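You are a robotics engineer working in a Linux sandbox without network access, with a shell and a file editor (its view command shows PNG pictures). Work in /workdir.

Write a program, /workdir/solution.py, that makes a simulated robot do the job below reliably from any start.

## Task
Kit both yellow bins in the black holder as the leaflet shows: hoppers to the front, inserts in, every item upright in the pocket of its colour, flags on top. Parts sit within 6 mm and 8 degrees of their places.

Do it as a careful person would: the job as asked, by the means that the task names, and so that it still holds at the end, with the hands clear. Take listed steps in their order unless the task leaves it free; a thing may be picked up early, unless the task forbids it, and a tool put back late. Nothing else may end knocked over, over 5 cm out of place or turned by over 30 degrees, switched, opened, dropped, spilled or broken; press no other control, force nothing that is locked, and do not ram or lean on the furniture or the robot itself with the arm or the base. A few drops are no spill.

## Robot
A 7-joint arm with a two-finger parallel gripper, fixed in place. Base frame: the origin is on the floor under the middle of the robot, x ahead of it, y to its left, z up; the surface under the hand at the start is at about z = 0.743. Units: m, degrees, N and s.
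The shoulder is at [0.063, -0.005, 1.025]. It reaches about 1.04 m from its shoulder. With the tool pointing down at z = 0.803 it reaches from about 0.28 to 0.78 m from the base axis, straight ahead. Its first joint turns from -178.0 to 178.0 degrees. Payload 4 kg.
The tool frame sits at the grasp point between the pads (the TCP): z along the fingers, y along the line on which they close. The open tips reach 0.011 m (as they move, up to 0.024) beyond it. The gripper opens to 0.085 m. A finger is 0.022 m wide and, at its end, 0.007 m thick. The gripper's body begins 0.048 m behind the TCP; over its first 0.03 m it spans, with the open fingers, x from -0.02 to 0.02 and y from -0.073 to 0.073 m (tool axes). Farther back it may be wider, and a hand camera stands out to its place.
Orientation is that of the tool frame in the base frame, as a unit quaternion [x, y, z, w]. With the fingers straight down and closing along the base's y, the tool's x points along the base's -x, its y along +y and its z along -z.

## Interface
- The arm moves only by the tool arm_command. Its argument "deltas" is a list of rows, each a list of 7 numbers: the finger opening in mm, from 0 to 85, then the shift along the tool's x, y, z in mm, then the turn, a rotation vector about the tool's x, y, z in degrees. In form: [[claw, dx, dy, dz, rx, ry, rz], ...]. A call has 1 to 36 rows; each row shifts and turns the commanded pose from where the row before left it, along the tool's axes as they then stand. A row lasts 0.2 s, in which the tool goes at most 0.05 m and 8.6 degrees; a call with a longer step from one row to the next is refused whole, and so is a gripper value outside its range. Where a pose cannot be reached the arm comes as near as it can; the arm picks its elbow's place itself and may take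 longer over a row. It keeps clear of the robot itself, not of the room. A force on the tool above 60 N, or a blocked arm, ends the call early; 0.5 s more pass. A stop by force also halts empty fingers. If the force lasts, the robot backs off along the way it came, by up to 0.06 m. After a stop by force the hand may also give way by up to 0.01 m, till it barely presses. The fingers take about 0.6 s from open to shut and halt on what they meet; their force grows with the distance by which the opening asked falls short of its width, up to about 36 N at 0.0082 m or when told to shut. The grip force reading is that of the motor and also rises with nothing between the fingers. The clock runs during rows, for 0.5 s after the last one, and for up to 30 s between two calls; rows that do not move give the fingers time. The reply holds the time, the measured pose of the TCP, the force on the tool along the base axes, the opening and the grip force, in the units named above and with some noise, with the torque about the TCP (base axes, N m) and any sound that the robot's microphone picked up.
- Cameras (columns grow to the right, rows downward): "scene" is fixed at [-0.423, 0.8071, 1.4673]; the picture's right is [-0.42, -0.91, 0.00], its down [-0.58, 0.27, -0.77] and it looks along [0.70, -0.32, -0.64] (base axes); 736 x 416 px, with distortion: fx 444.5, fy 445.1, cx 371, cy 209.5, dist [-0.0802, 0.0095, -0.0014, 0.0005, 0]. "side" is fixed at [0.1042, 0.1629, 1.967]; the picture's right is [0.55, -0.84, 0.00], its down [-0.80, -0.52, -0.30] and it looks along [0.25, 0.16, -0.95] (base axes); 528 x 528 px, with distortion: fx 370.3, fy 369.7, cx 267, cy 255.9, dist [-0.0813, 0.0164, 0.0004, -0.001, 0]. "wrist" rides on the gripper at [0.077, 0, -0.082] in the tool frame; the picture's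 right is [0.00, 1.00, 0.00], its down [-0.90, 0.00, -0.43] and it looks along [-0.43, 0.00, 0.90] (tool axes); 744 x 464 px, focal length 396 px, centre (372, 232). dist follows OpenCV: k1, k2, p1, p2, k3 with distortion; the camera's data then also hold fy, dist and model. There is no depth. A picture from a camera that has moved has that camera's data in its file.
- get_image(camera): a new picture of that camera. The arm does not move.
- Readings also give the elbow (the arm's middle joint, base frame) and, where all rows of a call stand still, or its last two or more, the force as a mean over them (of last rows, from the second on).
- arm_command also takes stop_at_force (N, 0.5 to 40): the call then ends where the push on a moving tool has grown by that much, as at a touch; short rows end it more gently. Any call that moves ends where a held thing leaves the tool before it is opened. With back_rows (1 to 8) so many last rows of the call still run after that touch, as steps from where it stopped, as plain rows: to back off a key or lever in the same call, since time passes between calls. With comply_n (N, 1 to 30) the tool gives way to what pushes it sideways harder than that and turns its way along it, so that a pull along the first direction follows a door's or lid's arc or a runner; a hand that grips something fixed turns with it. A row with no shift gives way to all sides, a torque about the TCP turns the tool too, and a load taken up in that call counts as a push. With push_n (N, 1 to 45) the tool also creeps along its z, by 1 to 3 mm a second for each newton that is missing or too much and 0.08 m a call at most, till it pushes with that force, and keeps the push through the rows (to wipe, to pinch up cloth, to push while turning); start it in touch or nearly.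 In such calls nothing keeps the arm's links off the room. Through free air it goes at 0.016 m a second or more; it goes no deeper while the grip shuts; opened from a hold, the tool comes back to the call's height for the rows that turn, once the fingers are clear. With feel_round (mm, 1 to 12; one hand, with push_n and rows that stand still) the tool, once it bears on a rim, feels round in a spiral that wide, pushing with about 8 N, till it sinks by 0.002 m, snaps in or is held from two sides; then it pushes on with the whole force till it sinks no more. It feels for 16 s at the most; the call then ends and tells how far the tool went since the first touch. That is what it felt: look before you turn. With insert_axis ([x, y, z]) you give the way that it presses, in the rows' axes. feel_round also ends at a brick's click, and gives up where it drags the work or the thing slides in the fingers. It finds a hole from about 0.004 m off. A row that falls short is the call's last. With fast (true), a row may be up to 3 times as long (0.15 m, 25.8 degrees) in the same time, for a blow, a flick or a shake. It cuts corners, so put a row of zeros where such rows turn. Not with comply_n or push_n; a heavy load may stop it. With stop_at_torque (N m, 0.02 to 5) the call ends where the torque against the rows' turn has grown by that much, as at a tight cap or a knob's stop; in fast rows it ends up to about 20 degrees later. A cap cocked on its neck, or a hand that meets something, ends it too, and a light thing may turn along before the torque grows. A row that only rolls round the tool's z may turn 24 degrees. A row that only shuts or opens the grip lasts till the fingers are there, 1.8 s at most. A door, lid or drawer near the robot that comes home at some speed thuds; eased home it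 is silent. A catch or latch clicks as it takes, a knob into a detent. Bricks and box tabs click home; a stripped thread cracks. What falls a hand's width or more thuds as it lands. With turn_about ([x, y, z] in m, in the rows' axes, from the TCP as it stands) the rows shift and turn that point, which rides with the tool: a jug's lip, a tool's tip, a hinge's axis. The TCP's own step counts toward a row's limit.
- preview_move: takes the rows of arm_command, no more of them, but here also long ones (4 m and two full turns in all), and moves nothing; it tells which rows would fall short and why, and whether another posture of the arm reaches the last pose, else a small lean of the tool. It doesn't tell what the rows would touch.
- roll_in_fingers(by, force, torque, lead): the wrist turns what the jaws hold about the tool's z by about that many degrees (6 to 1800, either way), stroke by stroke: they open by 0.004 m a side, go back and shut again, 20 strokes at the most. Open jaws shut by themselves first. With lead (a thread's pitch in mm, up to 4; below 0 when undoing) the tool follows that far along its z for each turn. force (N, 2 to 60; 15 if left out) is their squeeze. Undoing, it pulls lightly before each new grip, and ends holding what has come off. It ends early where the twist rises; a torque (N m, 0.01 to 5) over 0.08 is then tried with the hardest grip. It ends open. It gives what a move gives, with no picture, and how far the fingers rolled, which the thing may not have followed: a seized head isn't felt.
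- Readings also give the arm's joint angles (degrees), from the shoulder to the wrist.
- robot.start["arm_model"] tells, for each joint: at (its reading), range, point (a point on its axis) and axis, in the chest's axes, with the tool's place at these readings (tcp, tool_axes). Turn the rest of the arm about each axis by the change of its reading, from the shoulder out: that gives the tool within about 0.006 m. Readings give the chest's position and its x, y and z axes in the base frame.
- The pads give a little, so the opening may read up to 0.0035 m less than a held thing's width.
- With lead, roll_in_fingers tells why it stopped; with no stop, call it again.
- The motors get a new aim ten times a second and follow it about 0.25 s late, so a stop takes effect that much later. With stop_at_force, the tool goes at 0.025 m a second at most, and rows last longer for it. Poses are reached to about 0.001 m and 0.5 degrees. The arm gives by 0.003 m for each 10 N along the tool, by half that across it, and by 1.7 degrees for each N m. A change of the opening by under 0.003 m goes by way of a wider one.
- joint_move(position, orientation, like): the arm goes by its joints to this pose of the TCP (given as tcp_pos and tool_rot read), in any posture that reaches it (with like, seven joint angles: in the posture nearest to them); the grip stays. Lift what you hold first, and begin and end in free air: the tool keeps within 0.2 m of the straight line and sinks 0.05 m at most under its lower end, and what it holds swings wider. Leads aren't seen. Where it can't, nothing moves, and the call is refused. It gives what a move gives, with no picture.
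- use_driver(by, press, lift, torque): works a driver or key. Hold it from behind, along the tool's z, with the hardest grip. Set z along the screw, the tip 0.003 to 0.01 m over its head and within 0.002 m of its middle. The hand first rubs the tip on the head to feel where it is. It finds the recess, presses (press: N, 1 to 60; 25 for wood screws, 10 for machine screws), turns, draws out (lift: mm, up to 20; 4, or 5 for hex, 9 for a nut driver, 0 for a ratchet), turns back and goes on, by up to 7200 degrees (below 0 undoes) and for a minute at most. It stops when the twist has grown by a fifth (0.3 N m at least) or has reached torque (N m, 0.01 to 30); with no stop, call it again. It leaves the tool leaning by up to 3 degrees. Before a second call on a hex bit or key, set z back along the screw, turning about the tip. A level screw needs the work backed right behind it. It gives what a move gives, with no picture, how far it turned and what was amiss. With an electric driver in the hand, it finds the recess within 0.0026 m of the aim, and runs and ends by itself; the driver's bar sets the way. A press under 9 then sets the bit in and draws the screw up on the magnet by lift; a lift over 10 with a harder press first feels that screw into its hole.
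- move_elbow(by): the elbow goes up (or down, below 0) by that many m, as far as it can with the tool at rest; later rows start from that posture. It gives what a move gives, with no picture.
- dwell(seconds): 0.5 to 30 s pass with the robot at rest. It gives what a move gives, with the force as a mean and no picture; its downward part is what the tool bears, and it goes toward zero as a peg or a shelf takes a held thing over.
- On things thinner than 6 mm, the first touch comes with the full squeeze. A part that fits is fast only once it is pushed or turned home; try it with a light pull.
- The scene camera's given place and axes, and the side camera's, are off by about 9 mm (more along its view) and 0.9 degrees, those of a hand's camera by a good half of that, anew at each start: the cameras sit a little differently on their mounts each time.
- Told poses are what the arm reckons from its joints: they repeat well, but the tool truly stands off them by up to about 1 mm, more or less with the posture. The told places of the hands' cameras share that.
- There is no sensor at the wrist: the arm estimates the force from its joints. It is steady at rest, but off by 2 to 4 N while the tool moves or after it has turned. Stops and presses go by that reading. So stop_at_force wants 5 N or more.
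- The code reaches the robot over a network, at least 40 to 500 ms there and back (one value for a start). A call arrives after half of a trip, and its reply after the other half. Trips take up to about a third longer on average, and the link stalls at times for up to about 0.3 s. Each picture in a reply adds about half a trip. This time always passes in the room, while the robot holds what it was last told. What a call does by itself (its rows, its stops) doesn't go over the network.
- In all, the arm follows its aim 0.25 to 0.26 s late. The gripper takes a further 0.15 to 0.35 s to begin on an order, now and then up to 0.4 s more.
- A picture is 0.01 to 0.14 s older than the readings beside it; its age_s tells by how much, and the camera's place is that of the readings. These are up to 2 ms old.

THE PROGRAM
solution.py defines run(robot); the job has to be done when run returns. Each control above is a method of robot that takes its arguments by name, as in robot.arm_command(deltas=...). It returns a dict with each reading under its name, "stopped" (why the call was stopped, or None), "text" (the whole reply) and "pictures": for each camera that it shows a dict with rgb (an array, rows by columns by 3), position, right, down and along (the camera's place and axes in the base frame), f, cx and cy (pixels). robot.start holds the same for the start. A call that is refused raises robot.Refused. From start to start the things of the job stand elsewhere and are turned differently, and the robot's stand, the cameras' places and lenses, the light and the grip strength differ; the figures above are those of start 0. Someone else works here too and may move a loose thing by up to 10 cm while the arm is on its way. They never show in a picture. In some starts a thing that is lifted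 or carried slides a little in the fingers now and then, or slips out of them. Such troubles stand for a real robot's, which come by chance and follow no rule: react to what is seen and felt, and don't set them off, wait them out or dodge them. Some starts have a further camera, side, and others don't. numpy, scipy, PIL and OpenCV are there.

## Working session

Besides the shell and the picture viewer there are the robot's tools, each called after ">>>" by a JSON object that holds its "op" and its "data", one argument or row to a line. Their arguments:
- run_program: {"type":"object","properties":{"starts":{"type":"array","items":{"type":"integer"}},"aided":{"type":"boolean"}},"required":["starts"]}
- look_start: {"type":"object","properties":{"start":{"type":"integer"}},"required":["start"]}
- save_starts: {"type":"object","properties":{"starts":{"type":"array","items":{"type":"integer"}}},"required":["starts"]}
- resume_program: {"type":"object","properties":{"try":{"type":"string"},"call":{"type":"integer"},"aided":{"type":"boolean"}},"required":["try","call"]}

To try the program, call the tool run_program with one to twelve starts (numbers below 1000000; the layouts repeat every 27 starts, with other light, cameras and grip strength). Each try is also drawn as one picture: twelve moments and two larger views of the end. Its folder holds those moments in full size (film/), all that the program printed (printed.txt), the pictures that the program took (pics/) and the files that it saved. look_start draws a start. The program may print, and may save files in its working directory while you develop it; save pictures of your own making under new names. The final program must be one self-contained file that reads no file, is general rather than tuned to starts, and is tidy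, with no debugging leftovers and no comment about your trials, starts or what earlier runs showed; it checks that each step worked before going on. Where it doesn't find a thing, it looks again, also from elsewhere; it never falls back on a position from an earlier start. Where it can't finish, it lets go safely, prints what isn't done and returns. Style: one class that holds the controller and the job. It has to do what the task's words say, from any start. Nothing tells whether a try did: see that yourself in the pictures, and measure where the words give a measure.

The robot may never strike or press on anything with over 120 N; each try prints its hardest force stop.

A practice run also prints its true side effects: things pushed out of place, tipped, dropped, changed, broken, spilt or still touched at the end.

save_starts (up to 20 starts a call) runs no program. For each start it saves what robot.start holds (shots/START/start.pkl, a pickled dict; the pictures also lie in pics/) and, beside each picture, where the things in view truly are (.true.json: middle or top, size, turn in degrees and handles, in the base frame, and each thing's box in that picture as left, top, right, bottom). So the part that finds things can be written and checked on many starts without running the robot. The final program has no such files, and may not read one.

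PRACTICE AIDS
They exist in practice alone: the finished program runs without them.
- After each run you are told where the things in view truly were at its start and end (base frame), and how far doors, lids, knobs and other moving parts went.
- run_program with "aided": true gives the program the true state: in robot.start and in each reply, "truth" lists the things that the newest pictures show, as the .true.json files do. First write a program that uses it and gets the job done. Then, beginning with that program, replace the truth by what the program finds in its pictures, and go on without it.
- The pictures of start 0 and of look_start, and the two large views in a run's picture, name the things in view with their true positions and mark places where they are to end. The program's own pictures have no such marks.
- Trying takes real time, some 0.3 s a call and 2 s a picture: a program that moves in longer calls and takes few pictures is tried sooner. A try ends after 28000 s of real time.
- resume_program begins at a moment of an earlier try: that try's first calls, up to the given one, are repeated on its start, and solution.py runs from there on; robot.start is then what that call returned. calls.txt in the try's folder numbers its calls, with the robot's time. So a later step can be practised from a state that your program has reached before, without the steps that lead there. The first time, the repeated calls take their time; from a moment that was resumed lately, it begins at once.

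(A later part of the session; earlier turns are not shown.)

View /workdir/dev/z_scene.png

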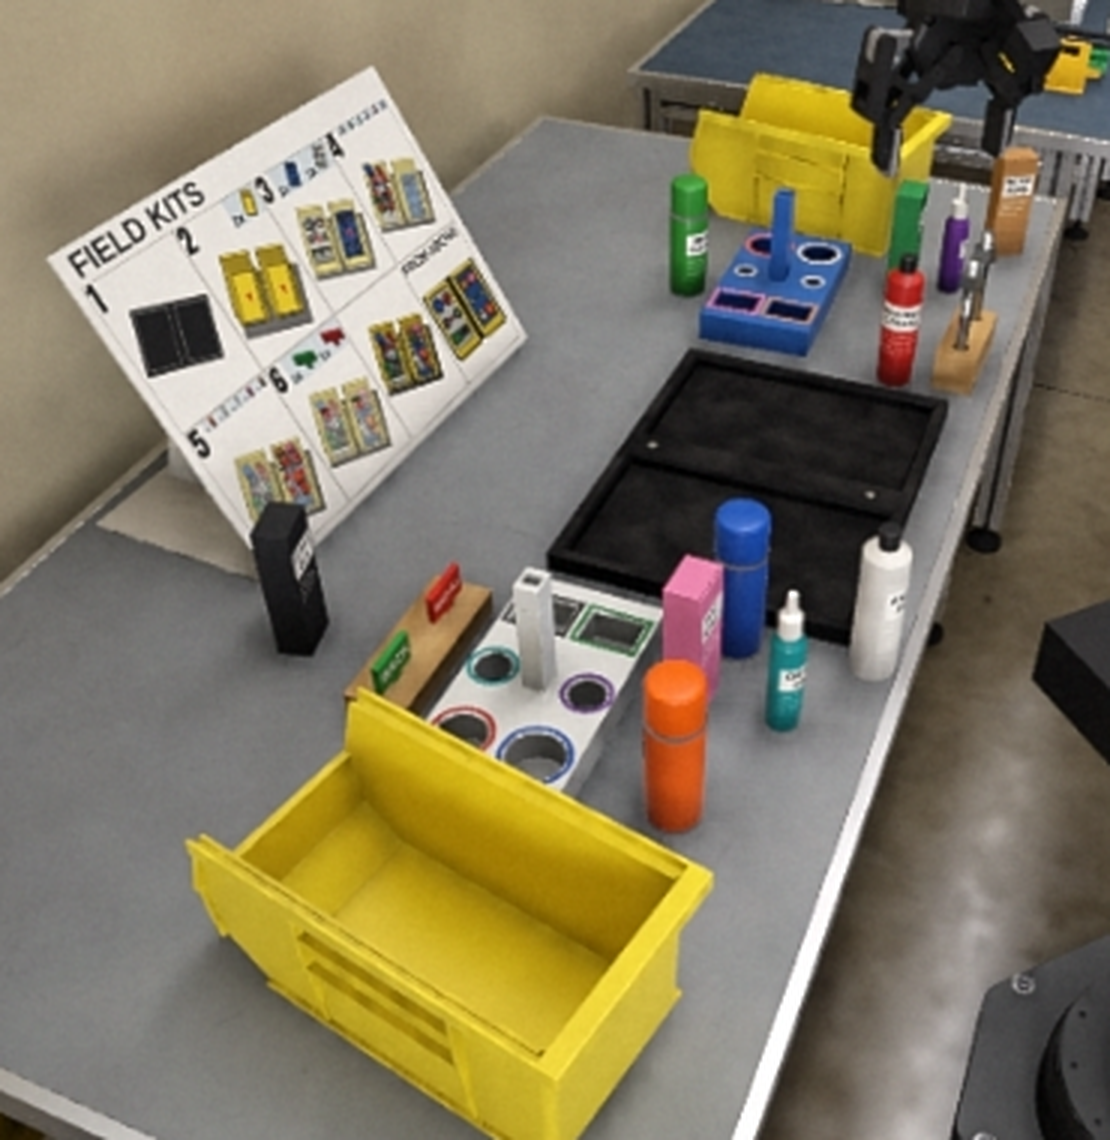

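View /workdir/dev/z_side.png

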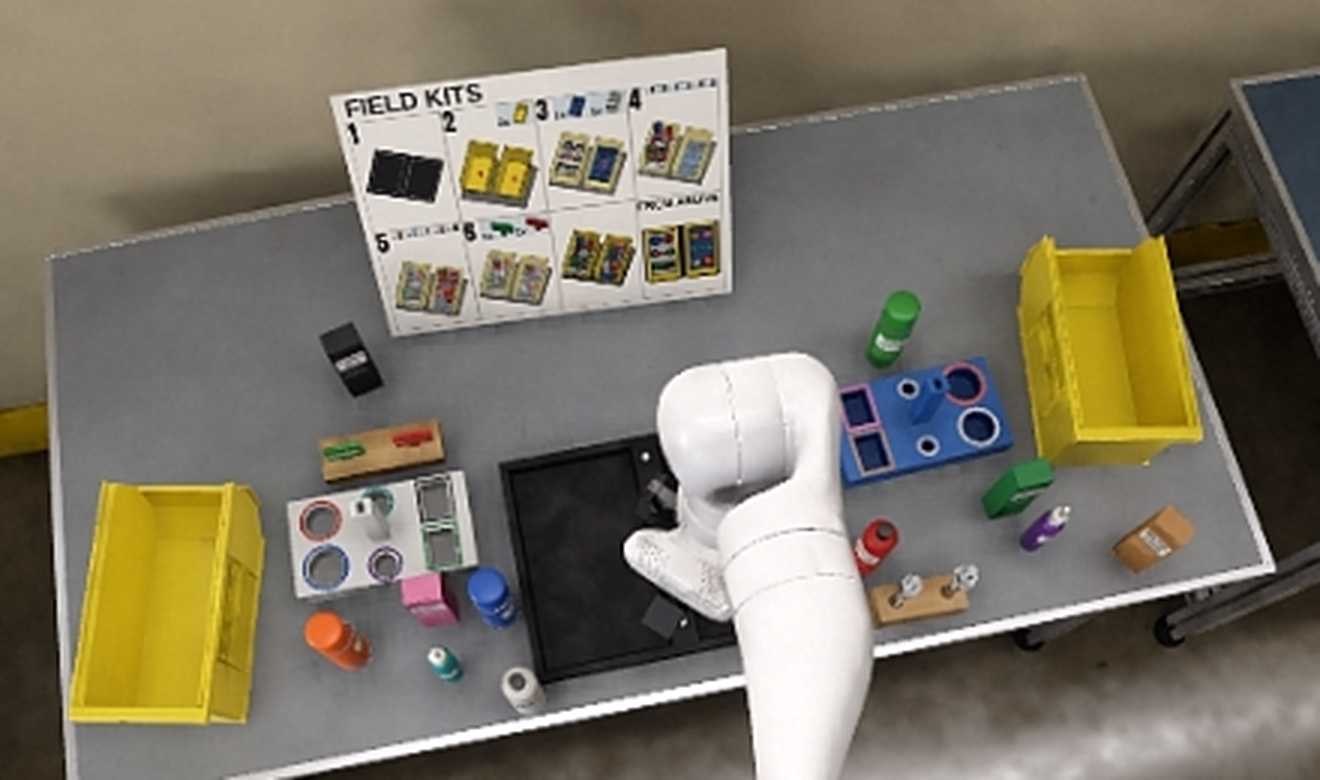

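```bash
cd /workdir; cat > dev/geo.py <<'E'
import json,numpy as np,cv2
def loadcam(p):
    c=json.load(open(p.replace('.png','.json')))
    for k in('position','right','down','along'): c[k]=np.array(c[k],float)
    c['rgb']=cv2.imread(p)[:,:,::-1].copy()
    return c
def rays(c,uv):
    uv=np.asarray(uv,float).reshape(-1,2)
    K=np.array([[c['f'],0,c['cx']],[0,c.get('fy',c['f']),c['cy']],[0,0,1]])
    n=cv2.undistortPoints(uv[:,None],K,np.array(c.get('dist',[0]*5),float))[:,0]
    return n[:,:1]*c['right']+n[:,1:]*c['down']+c['along']
def back(c,uv,z):
    r=rays(c,uv); return c['position']+r*((z-c['position'][2])/r[:,2:])
def proj(c,P):
    P=np.asarray(P,float).reshape(-1,3)-c['position']
    q=np.stack([P@c['right'],P@c['down'],P@c['along']],1)
    K=np.array([[c['f'],0,c['cx']],[0,c.get('fy',c['f']),c['cy']],[0,0,1]])
    return cv2.projectPoints(q,np.zeros(3),np.zeros(3),K,np.array(c.get('dist',[0]*5),float))[0][:,0]
def tri(obs):
    A=np.zeros((3,3));b=np.zeros(3)
    for c,uv in obs:
        r=rays(c,uv)[0];r/=np.linalg.norm(r);M=np.eye(3)-np.outer(r,r);A+=M;b+=M@c['position']
    return np.linalg.solve(A,b)
E
cd dev; python3 -c "
from geo import *
c=loadcam('../shots/0/pics/000_side.png'); s=loadcam('../shots/0/pics/000_scene.png'); w=loadcam('../shots/0/pics/000_wrist.png')
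f=lambda u,v:(50+u/3,80+v/3); g=lambda u,v:(150+u/3,30+v/3)
print(back(c,[f(390,335),f(732,292)],.745))
print(tri([(c,f(332,97)),(s,g(48,260))]),tri([(c,f(724,50)),(s,g(372,68))]))
print('table',back(c,[f(48,257),f(1083,75),f(1275,570)],.74))
print('holder',back(w,[(262,228),(421,358),(667,178)],.755))
"
```

```text
[[0.45541958 0.77617665 0.745     ]
 [0.73518071 0.45656749 0.745     ]]
[0.56247206 0.85744807 1.01343774] [0.82833812 0.54189852 1.01859869]
table [[ 0.30496199  1.22475956  0.74      ]
 [ 1.29288795  0.23521173  0.74      ]
 [ 0.78354114 -0.26833481  0.74      ]]
holder [[0.44556473 0.12734318 0.755     ]
 [0.63117453 0.31101064 0.755     ]
 [0.38883895 0.55189608 0.755     ]]
```

```bash
cd /workdir; cat > dev/base.py <<'E'
import numpy as np, pickle, time
from scipy.spatial.transform import Rotation as Rot
DOWN=Rot.from_quat([0,1,0,0])
def tool(yaw,pitch=0,roll=0):
    # pitch>0 : fingers point forward along the heading
    return Rot.from_euler('z',yaw,degrees=True)*Rot.from_euler('y',-pitch,degrees=True)*Rot.from_euler('x',roll,degrees=True)*DOWN
class B:
    def __init__(s,robot):
        s.r=robot; s.take(robot.start); s.gap=85.; s.cp=s.p.copy(); s.cR=s.R
    def take(s,o):
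        s.o=o; s.p=np.array(o['tcp_pos']); s.R=Rot.from_quat(o['tool_rot']); return o
    def rows(s,p,R,gap=None,step=.045,turn=8.):
        if gap is not None: s.gap=gap
        p=np.array(p,float); d=p-s.cp; rv=(s.cR.inv()*R).as_rotvec(degrees=True)
        n=max(1,int(np.ceil(max(np.linalg.norm(d)/step,np.linalg.norm(rv)/turn))))
        out=[];Rc=s.cR
        for i in range(n):
            out.append([float(s.gap),*map(float,Rc.inv().apply(d/n)*1000),*map(float,rv/n)]); Rc=Rc*Rot.from_rotvec(rv/n,degrees=True)
        s.cp=p;s.cR=R
        return out
    def go(s,p,R,gap=None,step=.045,turn=8.,**kw):
        rows=s.rows(p,R,gap,step,turn)
        for i in range(0,len(rows),36):
            o=s.take(s.r.arm_command(deltas=rows[i:i+36],**kw))
            if o['stopped']: 
                print('STOP',o['stopped']); s.cp=s.p.copy(); s.cR=s.R; break
        print('t',o['time'],'err',np.round((s.p-p)*1000,1),np.round((s.R*R.inv()).as_rotvec(degrees=True),2),'F',o['wrist_force'],'M',o['moment'],'gap',o['finger_gap'],o['grasp_force'],'q',o['joint angles'],list(o.get('pictures',{})))
        return o
    def look(s,target,dist,yaw,pitch=0):
        R=tool(yaw,pitch); al=R.apply([-.43,0,.9028]); cam=np.array(target)-al*dist
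        s.go(cam-R.apply([.077,0,-.082]),R)
        return s.r.get_image(camera='wrist')
E
cat dev/base.py - > solution.py <<'E'
def run(robot):
    b=B(robot)
    o=b.go(b.p,tool(45)); print(o['text']); print(o.keys())
    o=b.look([.645,.658,.88],.30,42,35); print(o['text']); print(o.keys())
    u=np.array([.66,-.75,0])
    b.look(np.array([.645,.658,.88])+u*.11+[-.02,-.02,-.06],.17,42,20)
    b.look(np.array([.645,.658,.88])-u*.11+[-.02,-.02,-.06],.17,42,20)
    b.look(np.array([.645,.658,.88])-u*.11+[.02,.02,.06],.17,42,30)
    b.look(np.array([.645,.658,.88])+u*.11+[.02,.02,.06],.17,42,30)
    b.go([.4,.4,1.05],tool(45))
    b.look([.238,.609,.78],.3,45,-20)
    b.look([.33,.68,.77],.22,45,0)
    b.go([.15,.6,1.05],tool(90))
    b.look([.047,.734,.78],.35,90,-15)
    b.go([.4,.4,1.05],tool(45))
    b.look([.697,.172,.78],.3,45,-20)
    b.look([.51,.06,.80],.25,45,0)
    b.look([.873,.032,.78],.35,0,0)
E
```

```text
(no output)
```

>>> {"op": "run_program", "data": {
  "starts": [0],
  "aided": true
}}

```text
start 0: the program ran to its end; ended at 46 s after 26 calls; force stops 0; side effects: none; picture: runs/004_start0/film.png
truly, at the start (base frame, m): pocket insert middle [0.238, 0.609, 0.802], turned 45.0 degrees; kit bin middle [0.047, 0.734, 0.803], turned -57.0 degrees; chain spray can middle [0.242, 0.449, 0.804], turned 40.0 degrees; grease cartridge middle [0.517, 0.137, 0.806], turned -124.0 degrees; threadlocker bottle middle [0.647, -0.013, 0.801], turned -17.0 degrees; oil bottle middle [0.157, 0.454, 0.801], turned -65.0 degrees; sensor carton middle [0.667, 0.036, 0.799], turned 137.0 degrees; fuse carton middle [0.382, 0.753, 0.799], turned -31.0 degrees; kit flag middle [0.349, 0.646, 0.767], turned -45.0 degrees; pocket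 insert middle [0.697, 0.172, 0.802], turned 47.0 degrees; kit bin middle [0.873, 0.032, 0.803], turned -55.0 degrees; safety pin carton middle [0.7, -0.122, 0.799], turned -104.0 degrees; shim carton middle [0.204, 0.505, 0.799], turned -48.0 degrees; floor anchor middle [0.486, 0.085, 0.811], turned -48.0 degrees; floor anchor middle [0.527, 0.041, 0.811], turned -45.0 degrees; resin cartridge middle [0.179, 0.366, 0.806], turned -41.0 degrees
truly, at the end (base frame, m): pocket insert middle [0.225, 0.601, 0.802], turned 53.0 degrees; kit bin middle [0.047, 0.734, 0.803], turned -57.0 degrees; chain spray can middle [0.242, 0.449, 0.804], turned 40.0 degrees; grease cartridge middle [0.517, 0.137, 0.806], turned -124.0 degrees; threadlocker bottle middle [0.647, -0.013, 0.801], turned -17.0 degrees; oil bottle middle [0.157, 0.454, 0.801], turned -65.0 degrees; sensor carton middle [0.667, 0.036, 0.799], turned 137.0 degrees; fuse carton middle [0.382, 0.753, 0.799], turned -31.0 degrees; kit flag middle [0.355, 0.652, 0.767], turned -44.0 degrees; pocket insert middle [0.697, 0.172, 0.802], turned 47.0 degrees; kit bin middle [0.873, 0.032, 0.803], turned -55.0 degrees; safety pin carton middle [0.7, -0.122, 0.799], turned -104.0 degrees; shim carton middle [0.204, 0.505, 0.799], turned -48.0 degrees; floor anchor middle [0.486, 0.085, 0.811], turned -48.0 degrees; floor anchor middle [0.527, 0.041, 0.811], turned -45.0 degrees; resin cartridge middle [0.179, 0.366, 0.806], turned -41.0 degrees
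ot', 'wrist_force', 'moment', 'finger_gap', 'grasp_force', 'joint angles', 'elbow', "joints allow a turn about the tool's z of", 'chest position', 'chest axes', 'truth', 'pictures'])
t 5.0 err [-0.1  0.2  0.1] [-0.03 -0.17 -0.  ] F [-0.1, -0.8, -1.1] M [0.12, 0.07, -0.31] gap 0.0852 0.0 q [38.3, 40.4, -26.7, 70.2, 37.0, 41.9, 146.8] []
taken
dict_keys(['stopped', 'text', 'taken', 'truth', 'pictures'])
t 10.4 err [-0.9 -0.7 -0.5] [ 0.26 -0.13  0.04] F [-1.7, -0.2, 1.3] M [-0.18, -0.07, -0.38] gap 0.0852 0.2 q [38.6, 79.8, -105.5, 8.3, 105.4, 82.1, 175.4] []
t 15.7 err [ 8.520e+01 -1.006e+02  1.000e-01] [ 0.2  -0.28  0.02] F [-0.5, -1.4, -1.9] M [0.21, 0.05, -0.2] gap 0.0852 0.0 q [48.9, 79.2, -132.4, 1.8, 135.1, 81.8, 171.8] []
t 18.3 err [  60.1 -126.   -87.2] [-4.5   4.91  0.  ] F [0.0, 0.1, -0.4] M [-0.09, 0.03, -0.29] gap 0.0852 0.1 q [49.2, 77.3, -135.8, 1.6, 138.8, 80.7, 171.8] []
t 21.5 err [  0.7 -60.9 -87.6] [-4.21  4.78  0.03] F [-1.1, 0.0, 0.3] M [0.0, 0.07, -0.34] gap 0.0852 0.0 q [32.7, 78.1, -100.3, 13.4, 98.9, 80.5, 175.8] []
t 24.7 err [  6.5 -56.7 -49.7] [-4.21  4.46  0.12] F [2.1, 0.1, 1.5] M [-0.08, 0.23, -0.26] gap 0.0852 0.0 q [11.1, 56.9, -87.6, 71.8, 53.5, 102.5, 139.9] []
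t 27.6 err [  7.7 -73.5 -47.9] [-3.43  3.61  0.17] F [0.4, 0.3, 1.6] M [-0.12, -0.04, -0.14] gap 0.0852 0.1 q [60.4, 69.9, -39.9, 18.6, 24.5, 117.3, 149.1] []
t 29.7 err [ -3.4 -71.5 -22.3] [0.69 6.12 1.25] F [-8.3, -9.1, 42.5] M [1.63, 1.54, 0.23] gap 0.0868 3.7 q [50.0, 64.4, -46.8, 45.6, 35.3, 82.4, 145.4] []
t 32.1 err [ 13.5 -69.1 -40.3] [-3.08  3.73  0.  ] F [-0.2, -0.1, 1.5] M [-0.13, -0.05, -0.38] gap 0.0852 0.0 q [53.3, 47.4, -58.7, 60.5, 34.7, 92.3, 168.6] []
t 33.9 err [  50.1 -117.5  -31.7] [ 2.81  3.89 -0.27] F [-1.3, -1.2, 1.1] M [0.06, -0.12, -0.38] gap 0.0852 0.0 q [79.1, 64.9, -56.4, 16.7, 46.2, 117.1, 175.0] []
t 37.5 err [  49.4 -119.5  -71. ] [ 2.95  3.95 -0.18] F [-0.2, -0.3, 0.8] M [-0.07, -0.04, -0.22] gap 0.0852 0.0 q [-1.6, 42.6, -65.1, 81.7, 33.6, 79.0, 161.7] []
t 40.0 err [-100.4  -16.4  -53.1] [ 9.37 -2.85 -0.88] F [0.0, -0.1, 1.6] M [-0.05, 0.01, -0.14] gap 0.0852 0.0 q [-2.4, 76.3, -99.8, 48.1, 80.3, 117.3, 175.3] []
t 42.8 err [-100.3   -5.3  -86.1] [ 9.13 -3.17 -0.93] F [1.0, -1.3, 0.2] M [0.14, 0.3, -0.21] gap 0.0852 0.1 q [-50.5, 75.9, -106.0, 125.7, 70.5, 84.8, 146.2] []
t 45.6 err [-104.4  -22.5  -72.6] [ 9.3  -2.64 -0.92] F [-0.3, 1.6, 0.2] M [-0.25, 0.01, -0.14] gap 0.0852 0.0 q [-25.6, 71.8, -94.0, 51.2, 71.0, 97.5, 150.0] []
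```

```bash
cd /workdir/runs/004_start0; ls . pics; head -c 2500 printed.txt; cat calls.txt | cut -c1-250 | head -12
```

```text
.:
calls.txt
film
film.png
pics
printed.txt
solution.py

pics:
000_scene.json
000_scene.png
000_side.json
000_side.png
000_wrist.json
000_wrist.png
003_wrist.json
003_wrist.png
007_wrist.json
007_wrist.png
010_wrist.json
010_wrist.png
012_wrist.json
012_wrist.png
015_wrist.json
015_wrist.png
019_wrist.json
019_wrist.png
021_wrist.json
021_wrist.png
025_wrist.json
025_wrist.png
029_wrist.json
029_wrist.png
031_wrist.json
031_wrist.png
034_wrist.json
034_wrist.png
t 2.2 err [-0.1  0.3  0.3] [0.   0.   0.13] F [1.2, -0.3, 1.0] M [-0.02, 0.13, -0.25] gap 0.0852 0.1 q [8.7, 12.7, -40.5, 91.7, 8.4, 78.8, 174.9] []
time: 2.2
tcp_pos: [0.3408, 0.248, 1.0662]
tool_rot: [-0.384, 0.924, 0.0, 0.0]
wrist_force: [1.2, -0.3, 1.0]
moment: [-0.02, 0.13, -0.25]
finger_gap: 0.0852
grasp_force: 0.1
joint angles: [8.7, 12.7, -40.5, 91.7, 8.4, 78.8, 174.9]
elbow: [0.148, 0.007, 1.4359]
joints allow a turn about the tool's z of: [360.0, 0.0]
chest position: [0.0, -0.0001, 1.0248]
chest axes: [[1.0, 0.0, 0.0], [0.0, 1.0, 0.0], [0.0, 0.0, 1.0]]
dict_keys(['stopped', 'text', 'time', 'tcp_pos', 'tool_rot', 'wrist_force', 'moment', 'finger_gap', 'grasp_force', 'joint angles', 'elbow', "joints allow a turn about the tool's z of", 'chest position', 'chest axes', 'truth', 'pictures'])
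t 5.0 err [-0.1  0.2  0.1] [-0.03 -0.17 -0.  ] F [-0.1, -0.8, -1.1] M [0.12, 0.07, -0.31] gap 0.0852 0.0 q [38.3, 40.4, -26.7, 70.2, 37.0, 41.9, 146.8] []
taken
dict_keys(['stopped', 'text', 'taken', 'truth', 'pictures'])
t 10.4 err [-0.9 -0.7 -0.5] [ 0.26 -0.13  0.04] F [-1.7, -0.2, 1.3] M [-0.18, -0.07, -0.38] gap 0.0852 0.2 q [38.6, 79.8, -105.5, 8.3, 105.4, 82.1, 175.4] []
t 15.7 err [ 8.520e+01 -1.006e+02  1.000e-01] [ 0.2  -0.28  0.02] F [-0.5, -1.4, -1.9] M [0.21, 0.05, -0.2] gap 0.0852 0.0 q [48.9, 79.2, -132.4, 1.8, 135.1, 81.8, 171.8] []
t 18.3 err [  60.1 -126.   -87.2] [-4.5   4.91  0.  ] F [0.0, 0.1, -0.4] M [-0.09, 0.03, -0.29] gap 0.0852 0.1 q [49.2, 77.3, -135.8, 1.6, 138.8, 80.7, 171.8] []
t 21.5 err [  0.7 -60.9 -87.6] [-4.21  4.78  0.03] F [-1.1, 0.0, 0.3] M [0.0, 0.07, -0.34] gap 0.0852 0.0 q [32.7, 78.1, -100.3, 13.4, 98.9, 80.5, 175.8] []
t 24.7 err [  6.5 -56.7 -49.7] [-4.21  4.46  0.12] F [2.1, 0.1, 1.5] M [-0.08, 0.23, -0.26] gap 0.0852 0.0 q [11.1, 56.9, -87.6, 71.8, 53.5, 102.5, 139.9] []
t 27.6 err [  7.7 -73.5 -47.9] [-3.43  3.61  0.17] F [0.4, 0.3, 1.6] M [-0.12, -0.04, -0.14] gap 0.0852 0.1 q [60.4, 69.9, -39.9, 18.6, 24.5, 117.3, 149.1] []
t 29.7 err [ -3.4 -71.5 -22.3] [0.69 6.12 1.25] F [-8.3, -9.1, 42.5] M [1.63, 1.54, 0.23] gap 0.0868 3.7 q [50.0, 64.4, -46.8, 45.6, 35.3, 82.4, 145.4] []
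t 32.1 err [ 13.5 -69.1 -40.3] [-3.08  3.73  0.  ] F [-0.2, -0.1, 1.5] M [-0.13, -0.05, -0.38] gap 0.0852 0.0 q [53.3, 47.4, -58.7, 60.5, 34.7, 92.3, 168.6] []
t 33.9 err [  50.1 -117.5  -31.7] [ 2.81  3.89 -0.27] F [-1.3, -1.2, 1.1] M [0.06, -0.12, -0.38] gap 0.0852 0.0 q [79.1, 64.9, -56.4, 16.7, 46.2, 117.1, 175.0] []
t 37.5 err [  49.4 -119.1 2.2 s arm_command
2 5.0 s arm_command
3 5.3 s get_image
4 10.4 s arm_command
5 10.7 s get_image
6 15.7 s arm_command
7 15.9 s get_image
8 18.3 s arm_command
9 18.6 s get_image
10 21.5 s arm_command
11 21.8 s get_image
12 24.7 s arm_command
```

View /workdir/runs/004_start0/film.png

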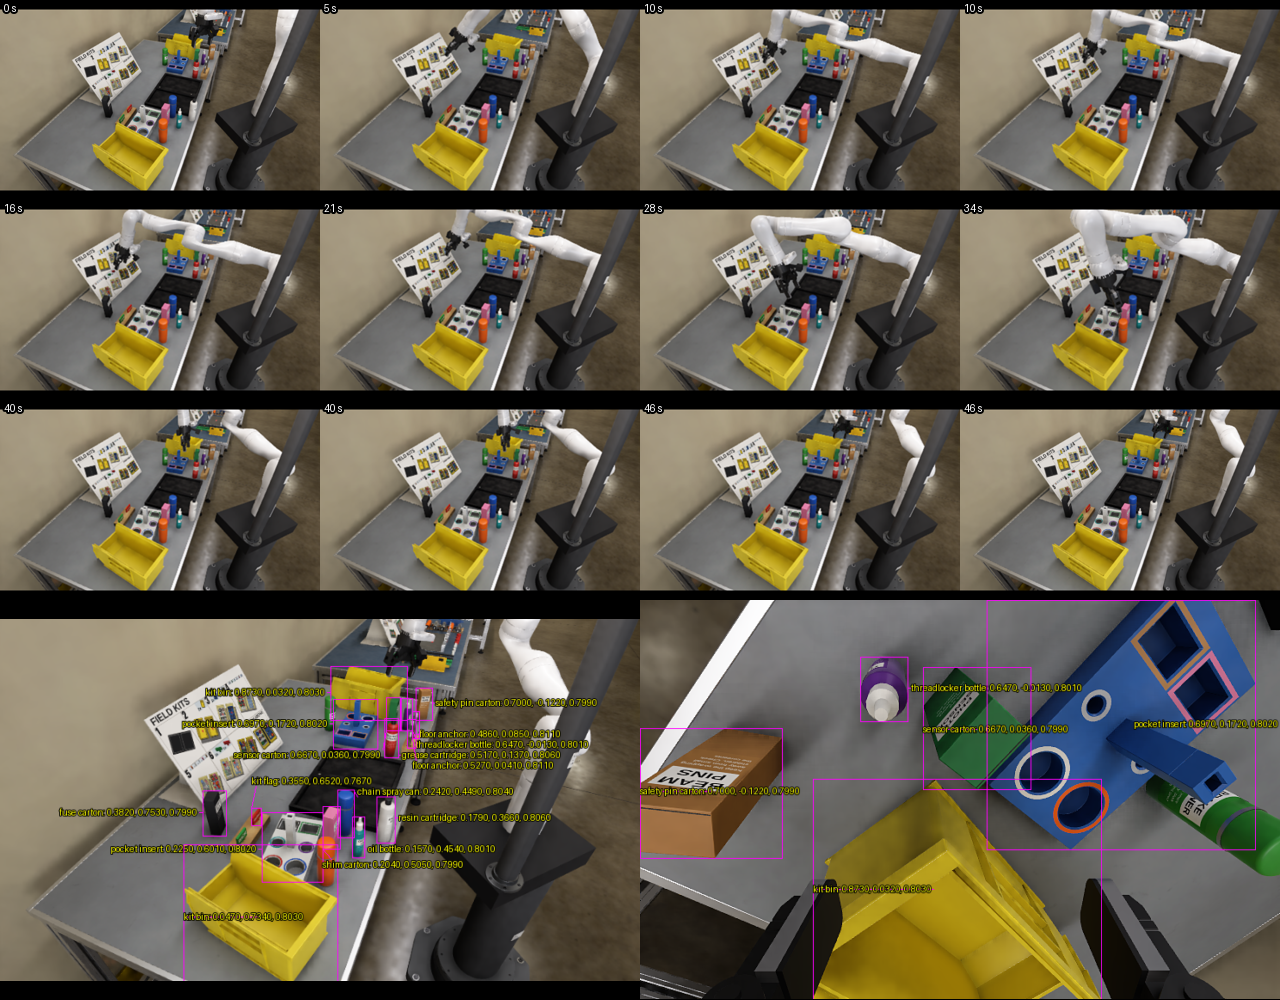

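```bash
cd /workdir; cat > dev/mont.py <<'E'
import sys,cv2,numpy as np
def mont(files,out,cols=2,scale=1.,rot=False,label=True):
    ims=[]
    for f in files:
        im=cv2.imread(f) if isinstance(f,str) else f
        if rot: im=im[::-1,::-1].copy()
        if scale!=1: im=cv2.resize(im,None,fx=scale,fy=scale,interpolation=cv2.INTER_CUBIC if scale>1 else cv2.INTER_AREA)
        if label and isinstance(f,str): cv2.putText(im,'/'.join(f.split('/')[-3::2]),(4,14),0,.45,(0,255,255),1)
        ims.append(im)
    h=max(i.shape[0] for i in ims);w=max(i.shape[1] for i in ims);rows=-(-len(ims)//cols)
    M=np.zeros((rows*h,cols*w,3),np.uint8)
    for k,i in enumerate(ims): M[k//cols*h:k//cols*h+i.shape[0],k%cols*w:k%cols*w+i.shape[1]]=i
    cv2.imwrite(out,M)
if __name__=='__main__':
    mont(sys.argv[4:],'/workdir/dev/m.png',int(sys.argv[1]),float(sys.argv[2]),sys.argv[3]=='r')
E
python3 dev/mont.py 1 2 r runs/004_start0/pics/003_wrist.png; cp dev/m.png dev/m1.png;  python3 dev/mont.py 2 1 r runs/004_start0/pics/{007,010,012,015}_wrist.png
```

```text
(no output)
```

View /workdir/dev/m1.png

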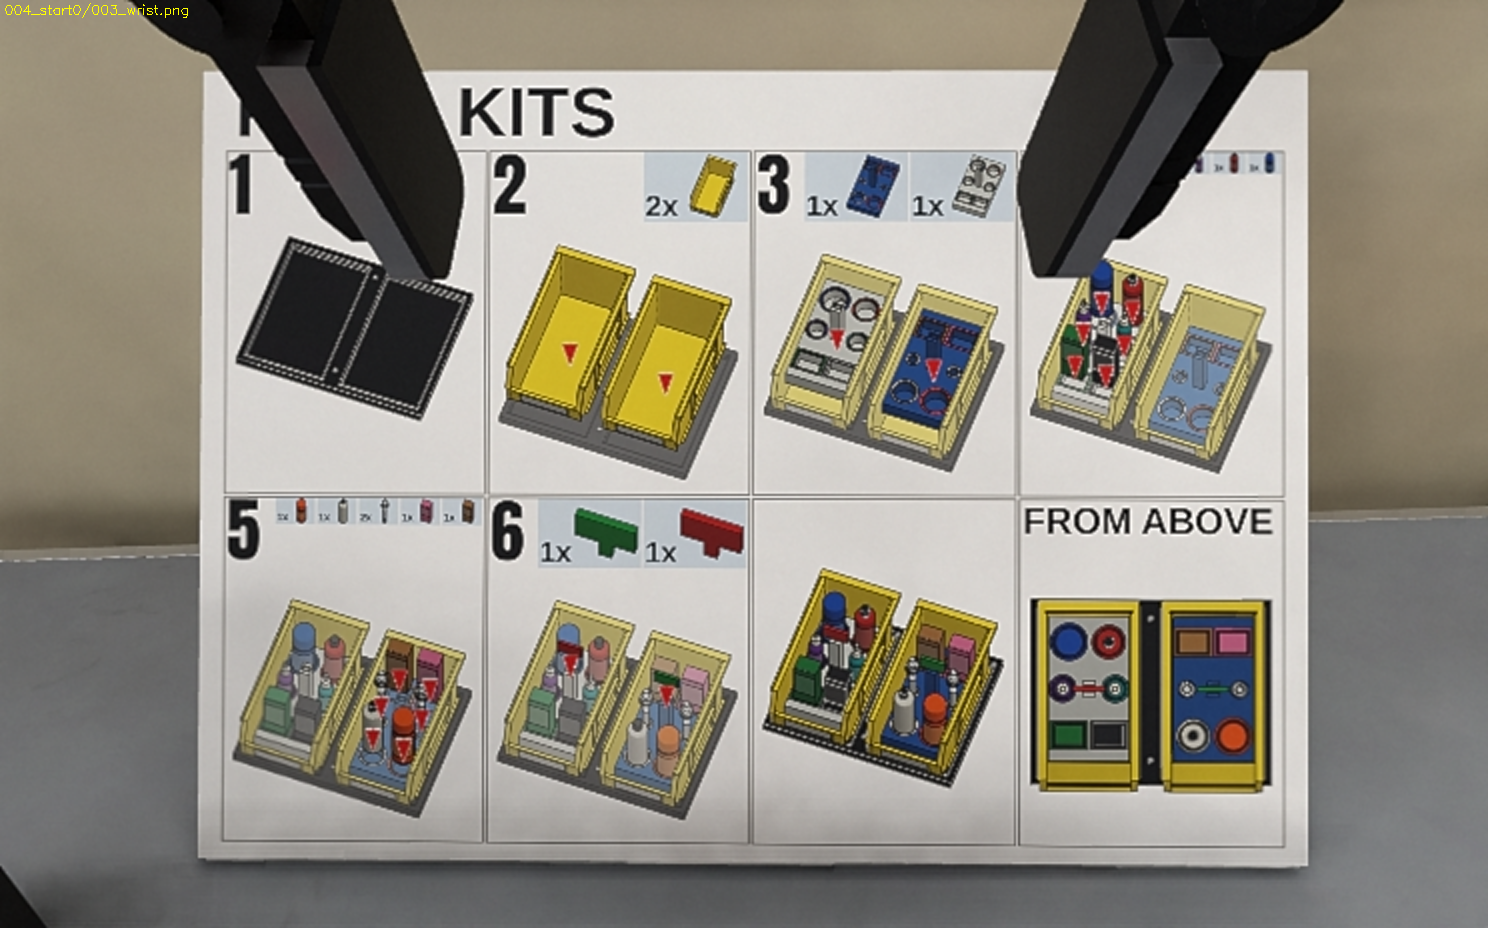

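View /workdir/dev/m.png

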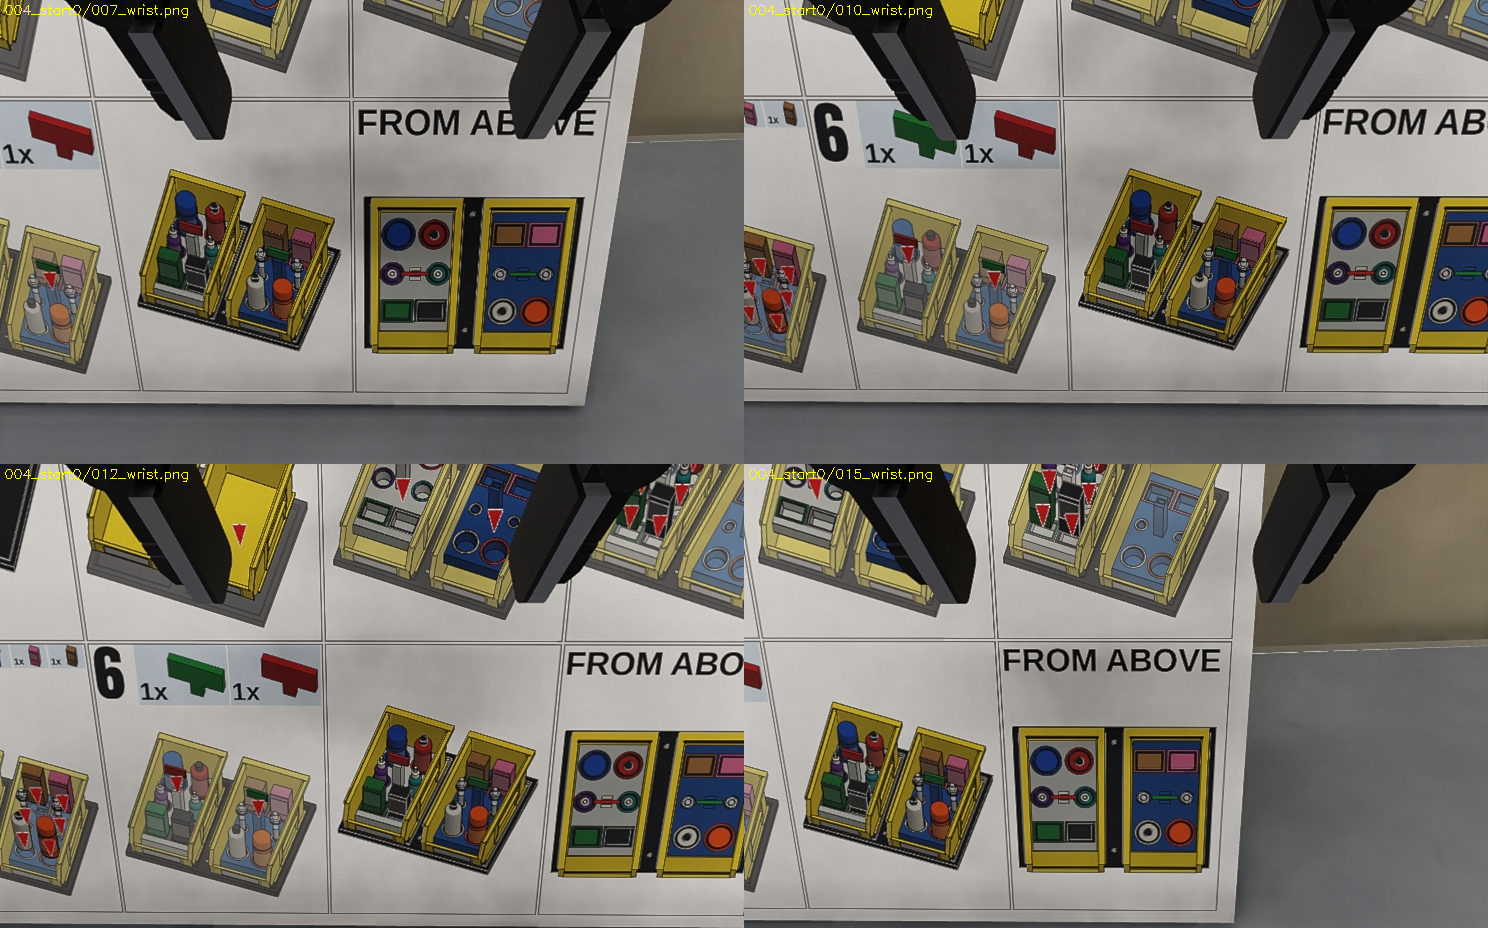

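```bash
cd /workdir; python3 dev/mont.py 2 1 r runs/004_start0/pics/{019,021,025,029,031,034}_wrist.png; cp dev/m.png dev/m1.png
cd dev; cat > rect.py <<'E'
from geo import *
from mont import mont
ims=[]
for s in range(27):
    c=loadcam(f'../shots/{s}/pics/000_side.png'); T=json.load(open(f'../shots/{s}/pics/000_side.true.json'))['things']
    a=np.array(T[0]['centre'][:2]);b=np.array(T[9]['centre'][:2]);m=(a+b)/2
    ang=np.radians(45 if T[0]['yaw']>20 else 0)
    f=np.array([np.cos(ang),np.sin(ang)]);r=np.array([f[1],-f[0]])
    U,V=np.meshgrid(np.arange(-.75,.75,.004),np.arange(.6,-.3,-.004))
    P=np.concatenate([m+U[...,None]*r+V[...,None]*f,np.full(U.shape+(1,),.77)],-1)
    uv=proj(c,P).reshape(U.shape+(2,)).astype(np.float32)
    im=cv2.remap(c['rgb'][:,:,::-1],uv[...,0],uv[...,1],cv2.INTER_CUBIC); cv2.putText(im,str(s),(4,14),0,.5,(0,255,255),1);ims.append(im)
mont(ims,'m.png',4)
E
python3 rect.py
```

```text
(no output)
```

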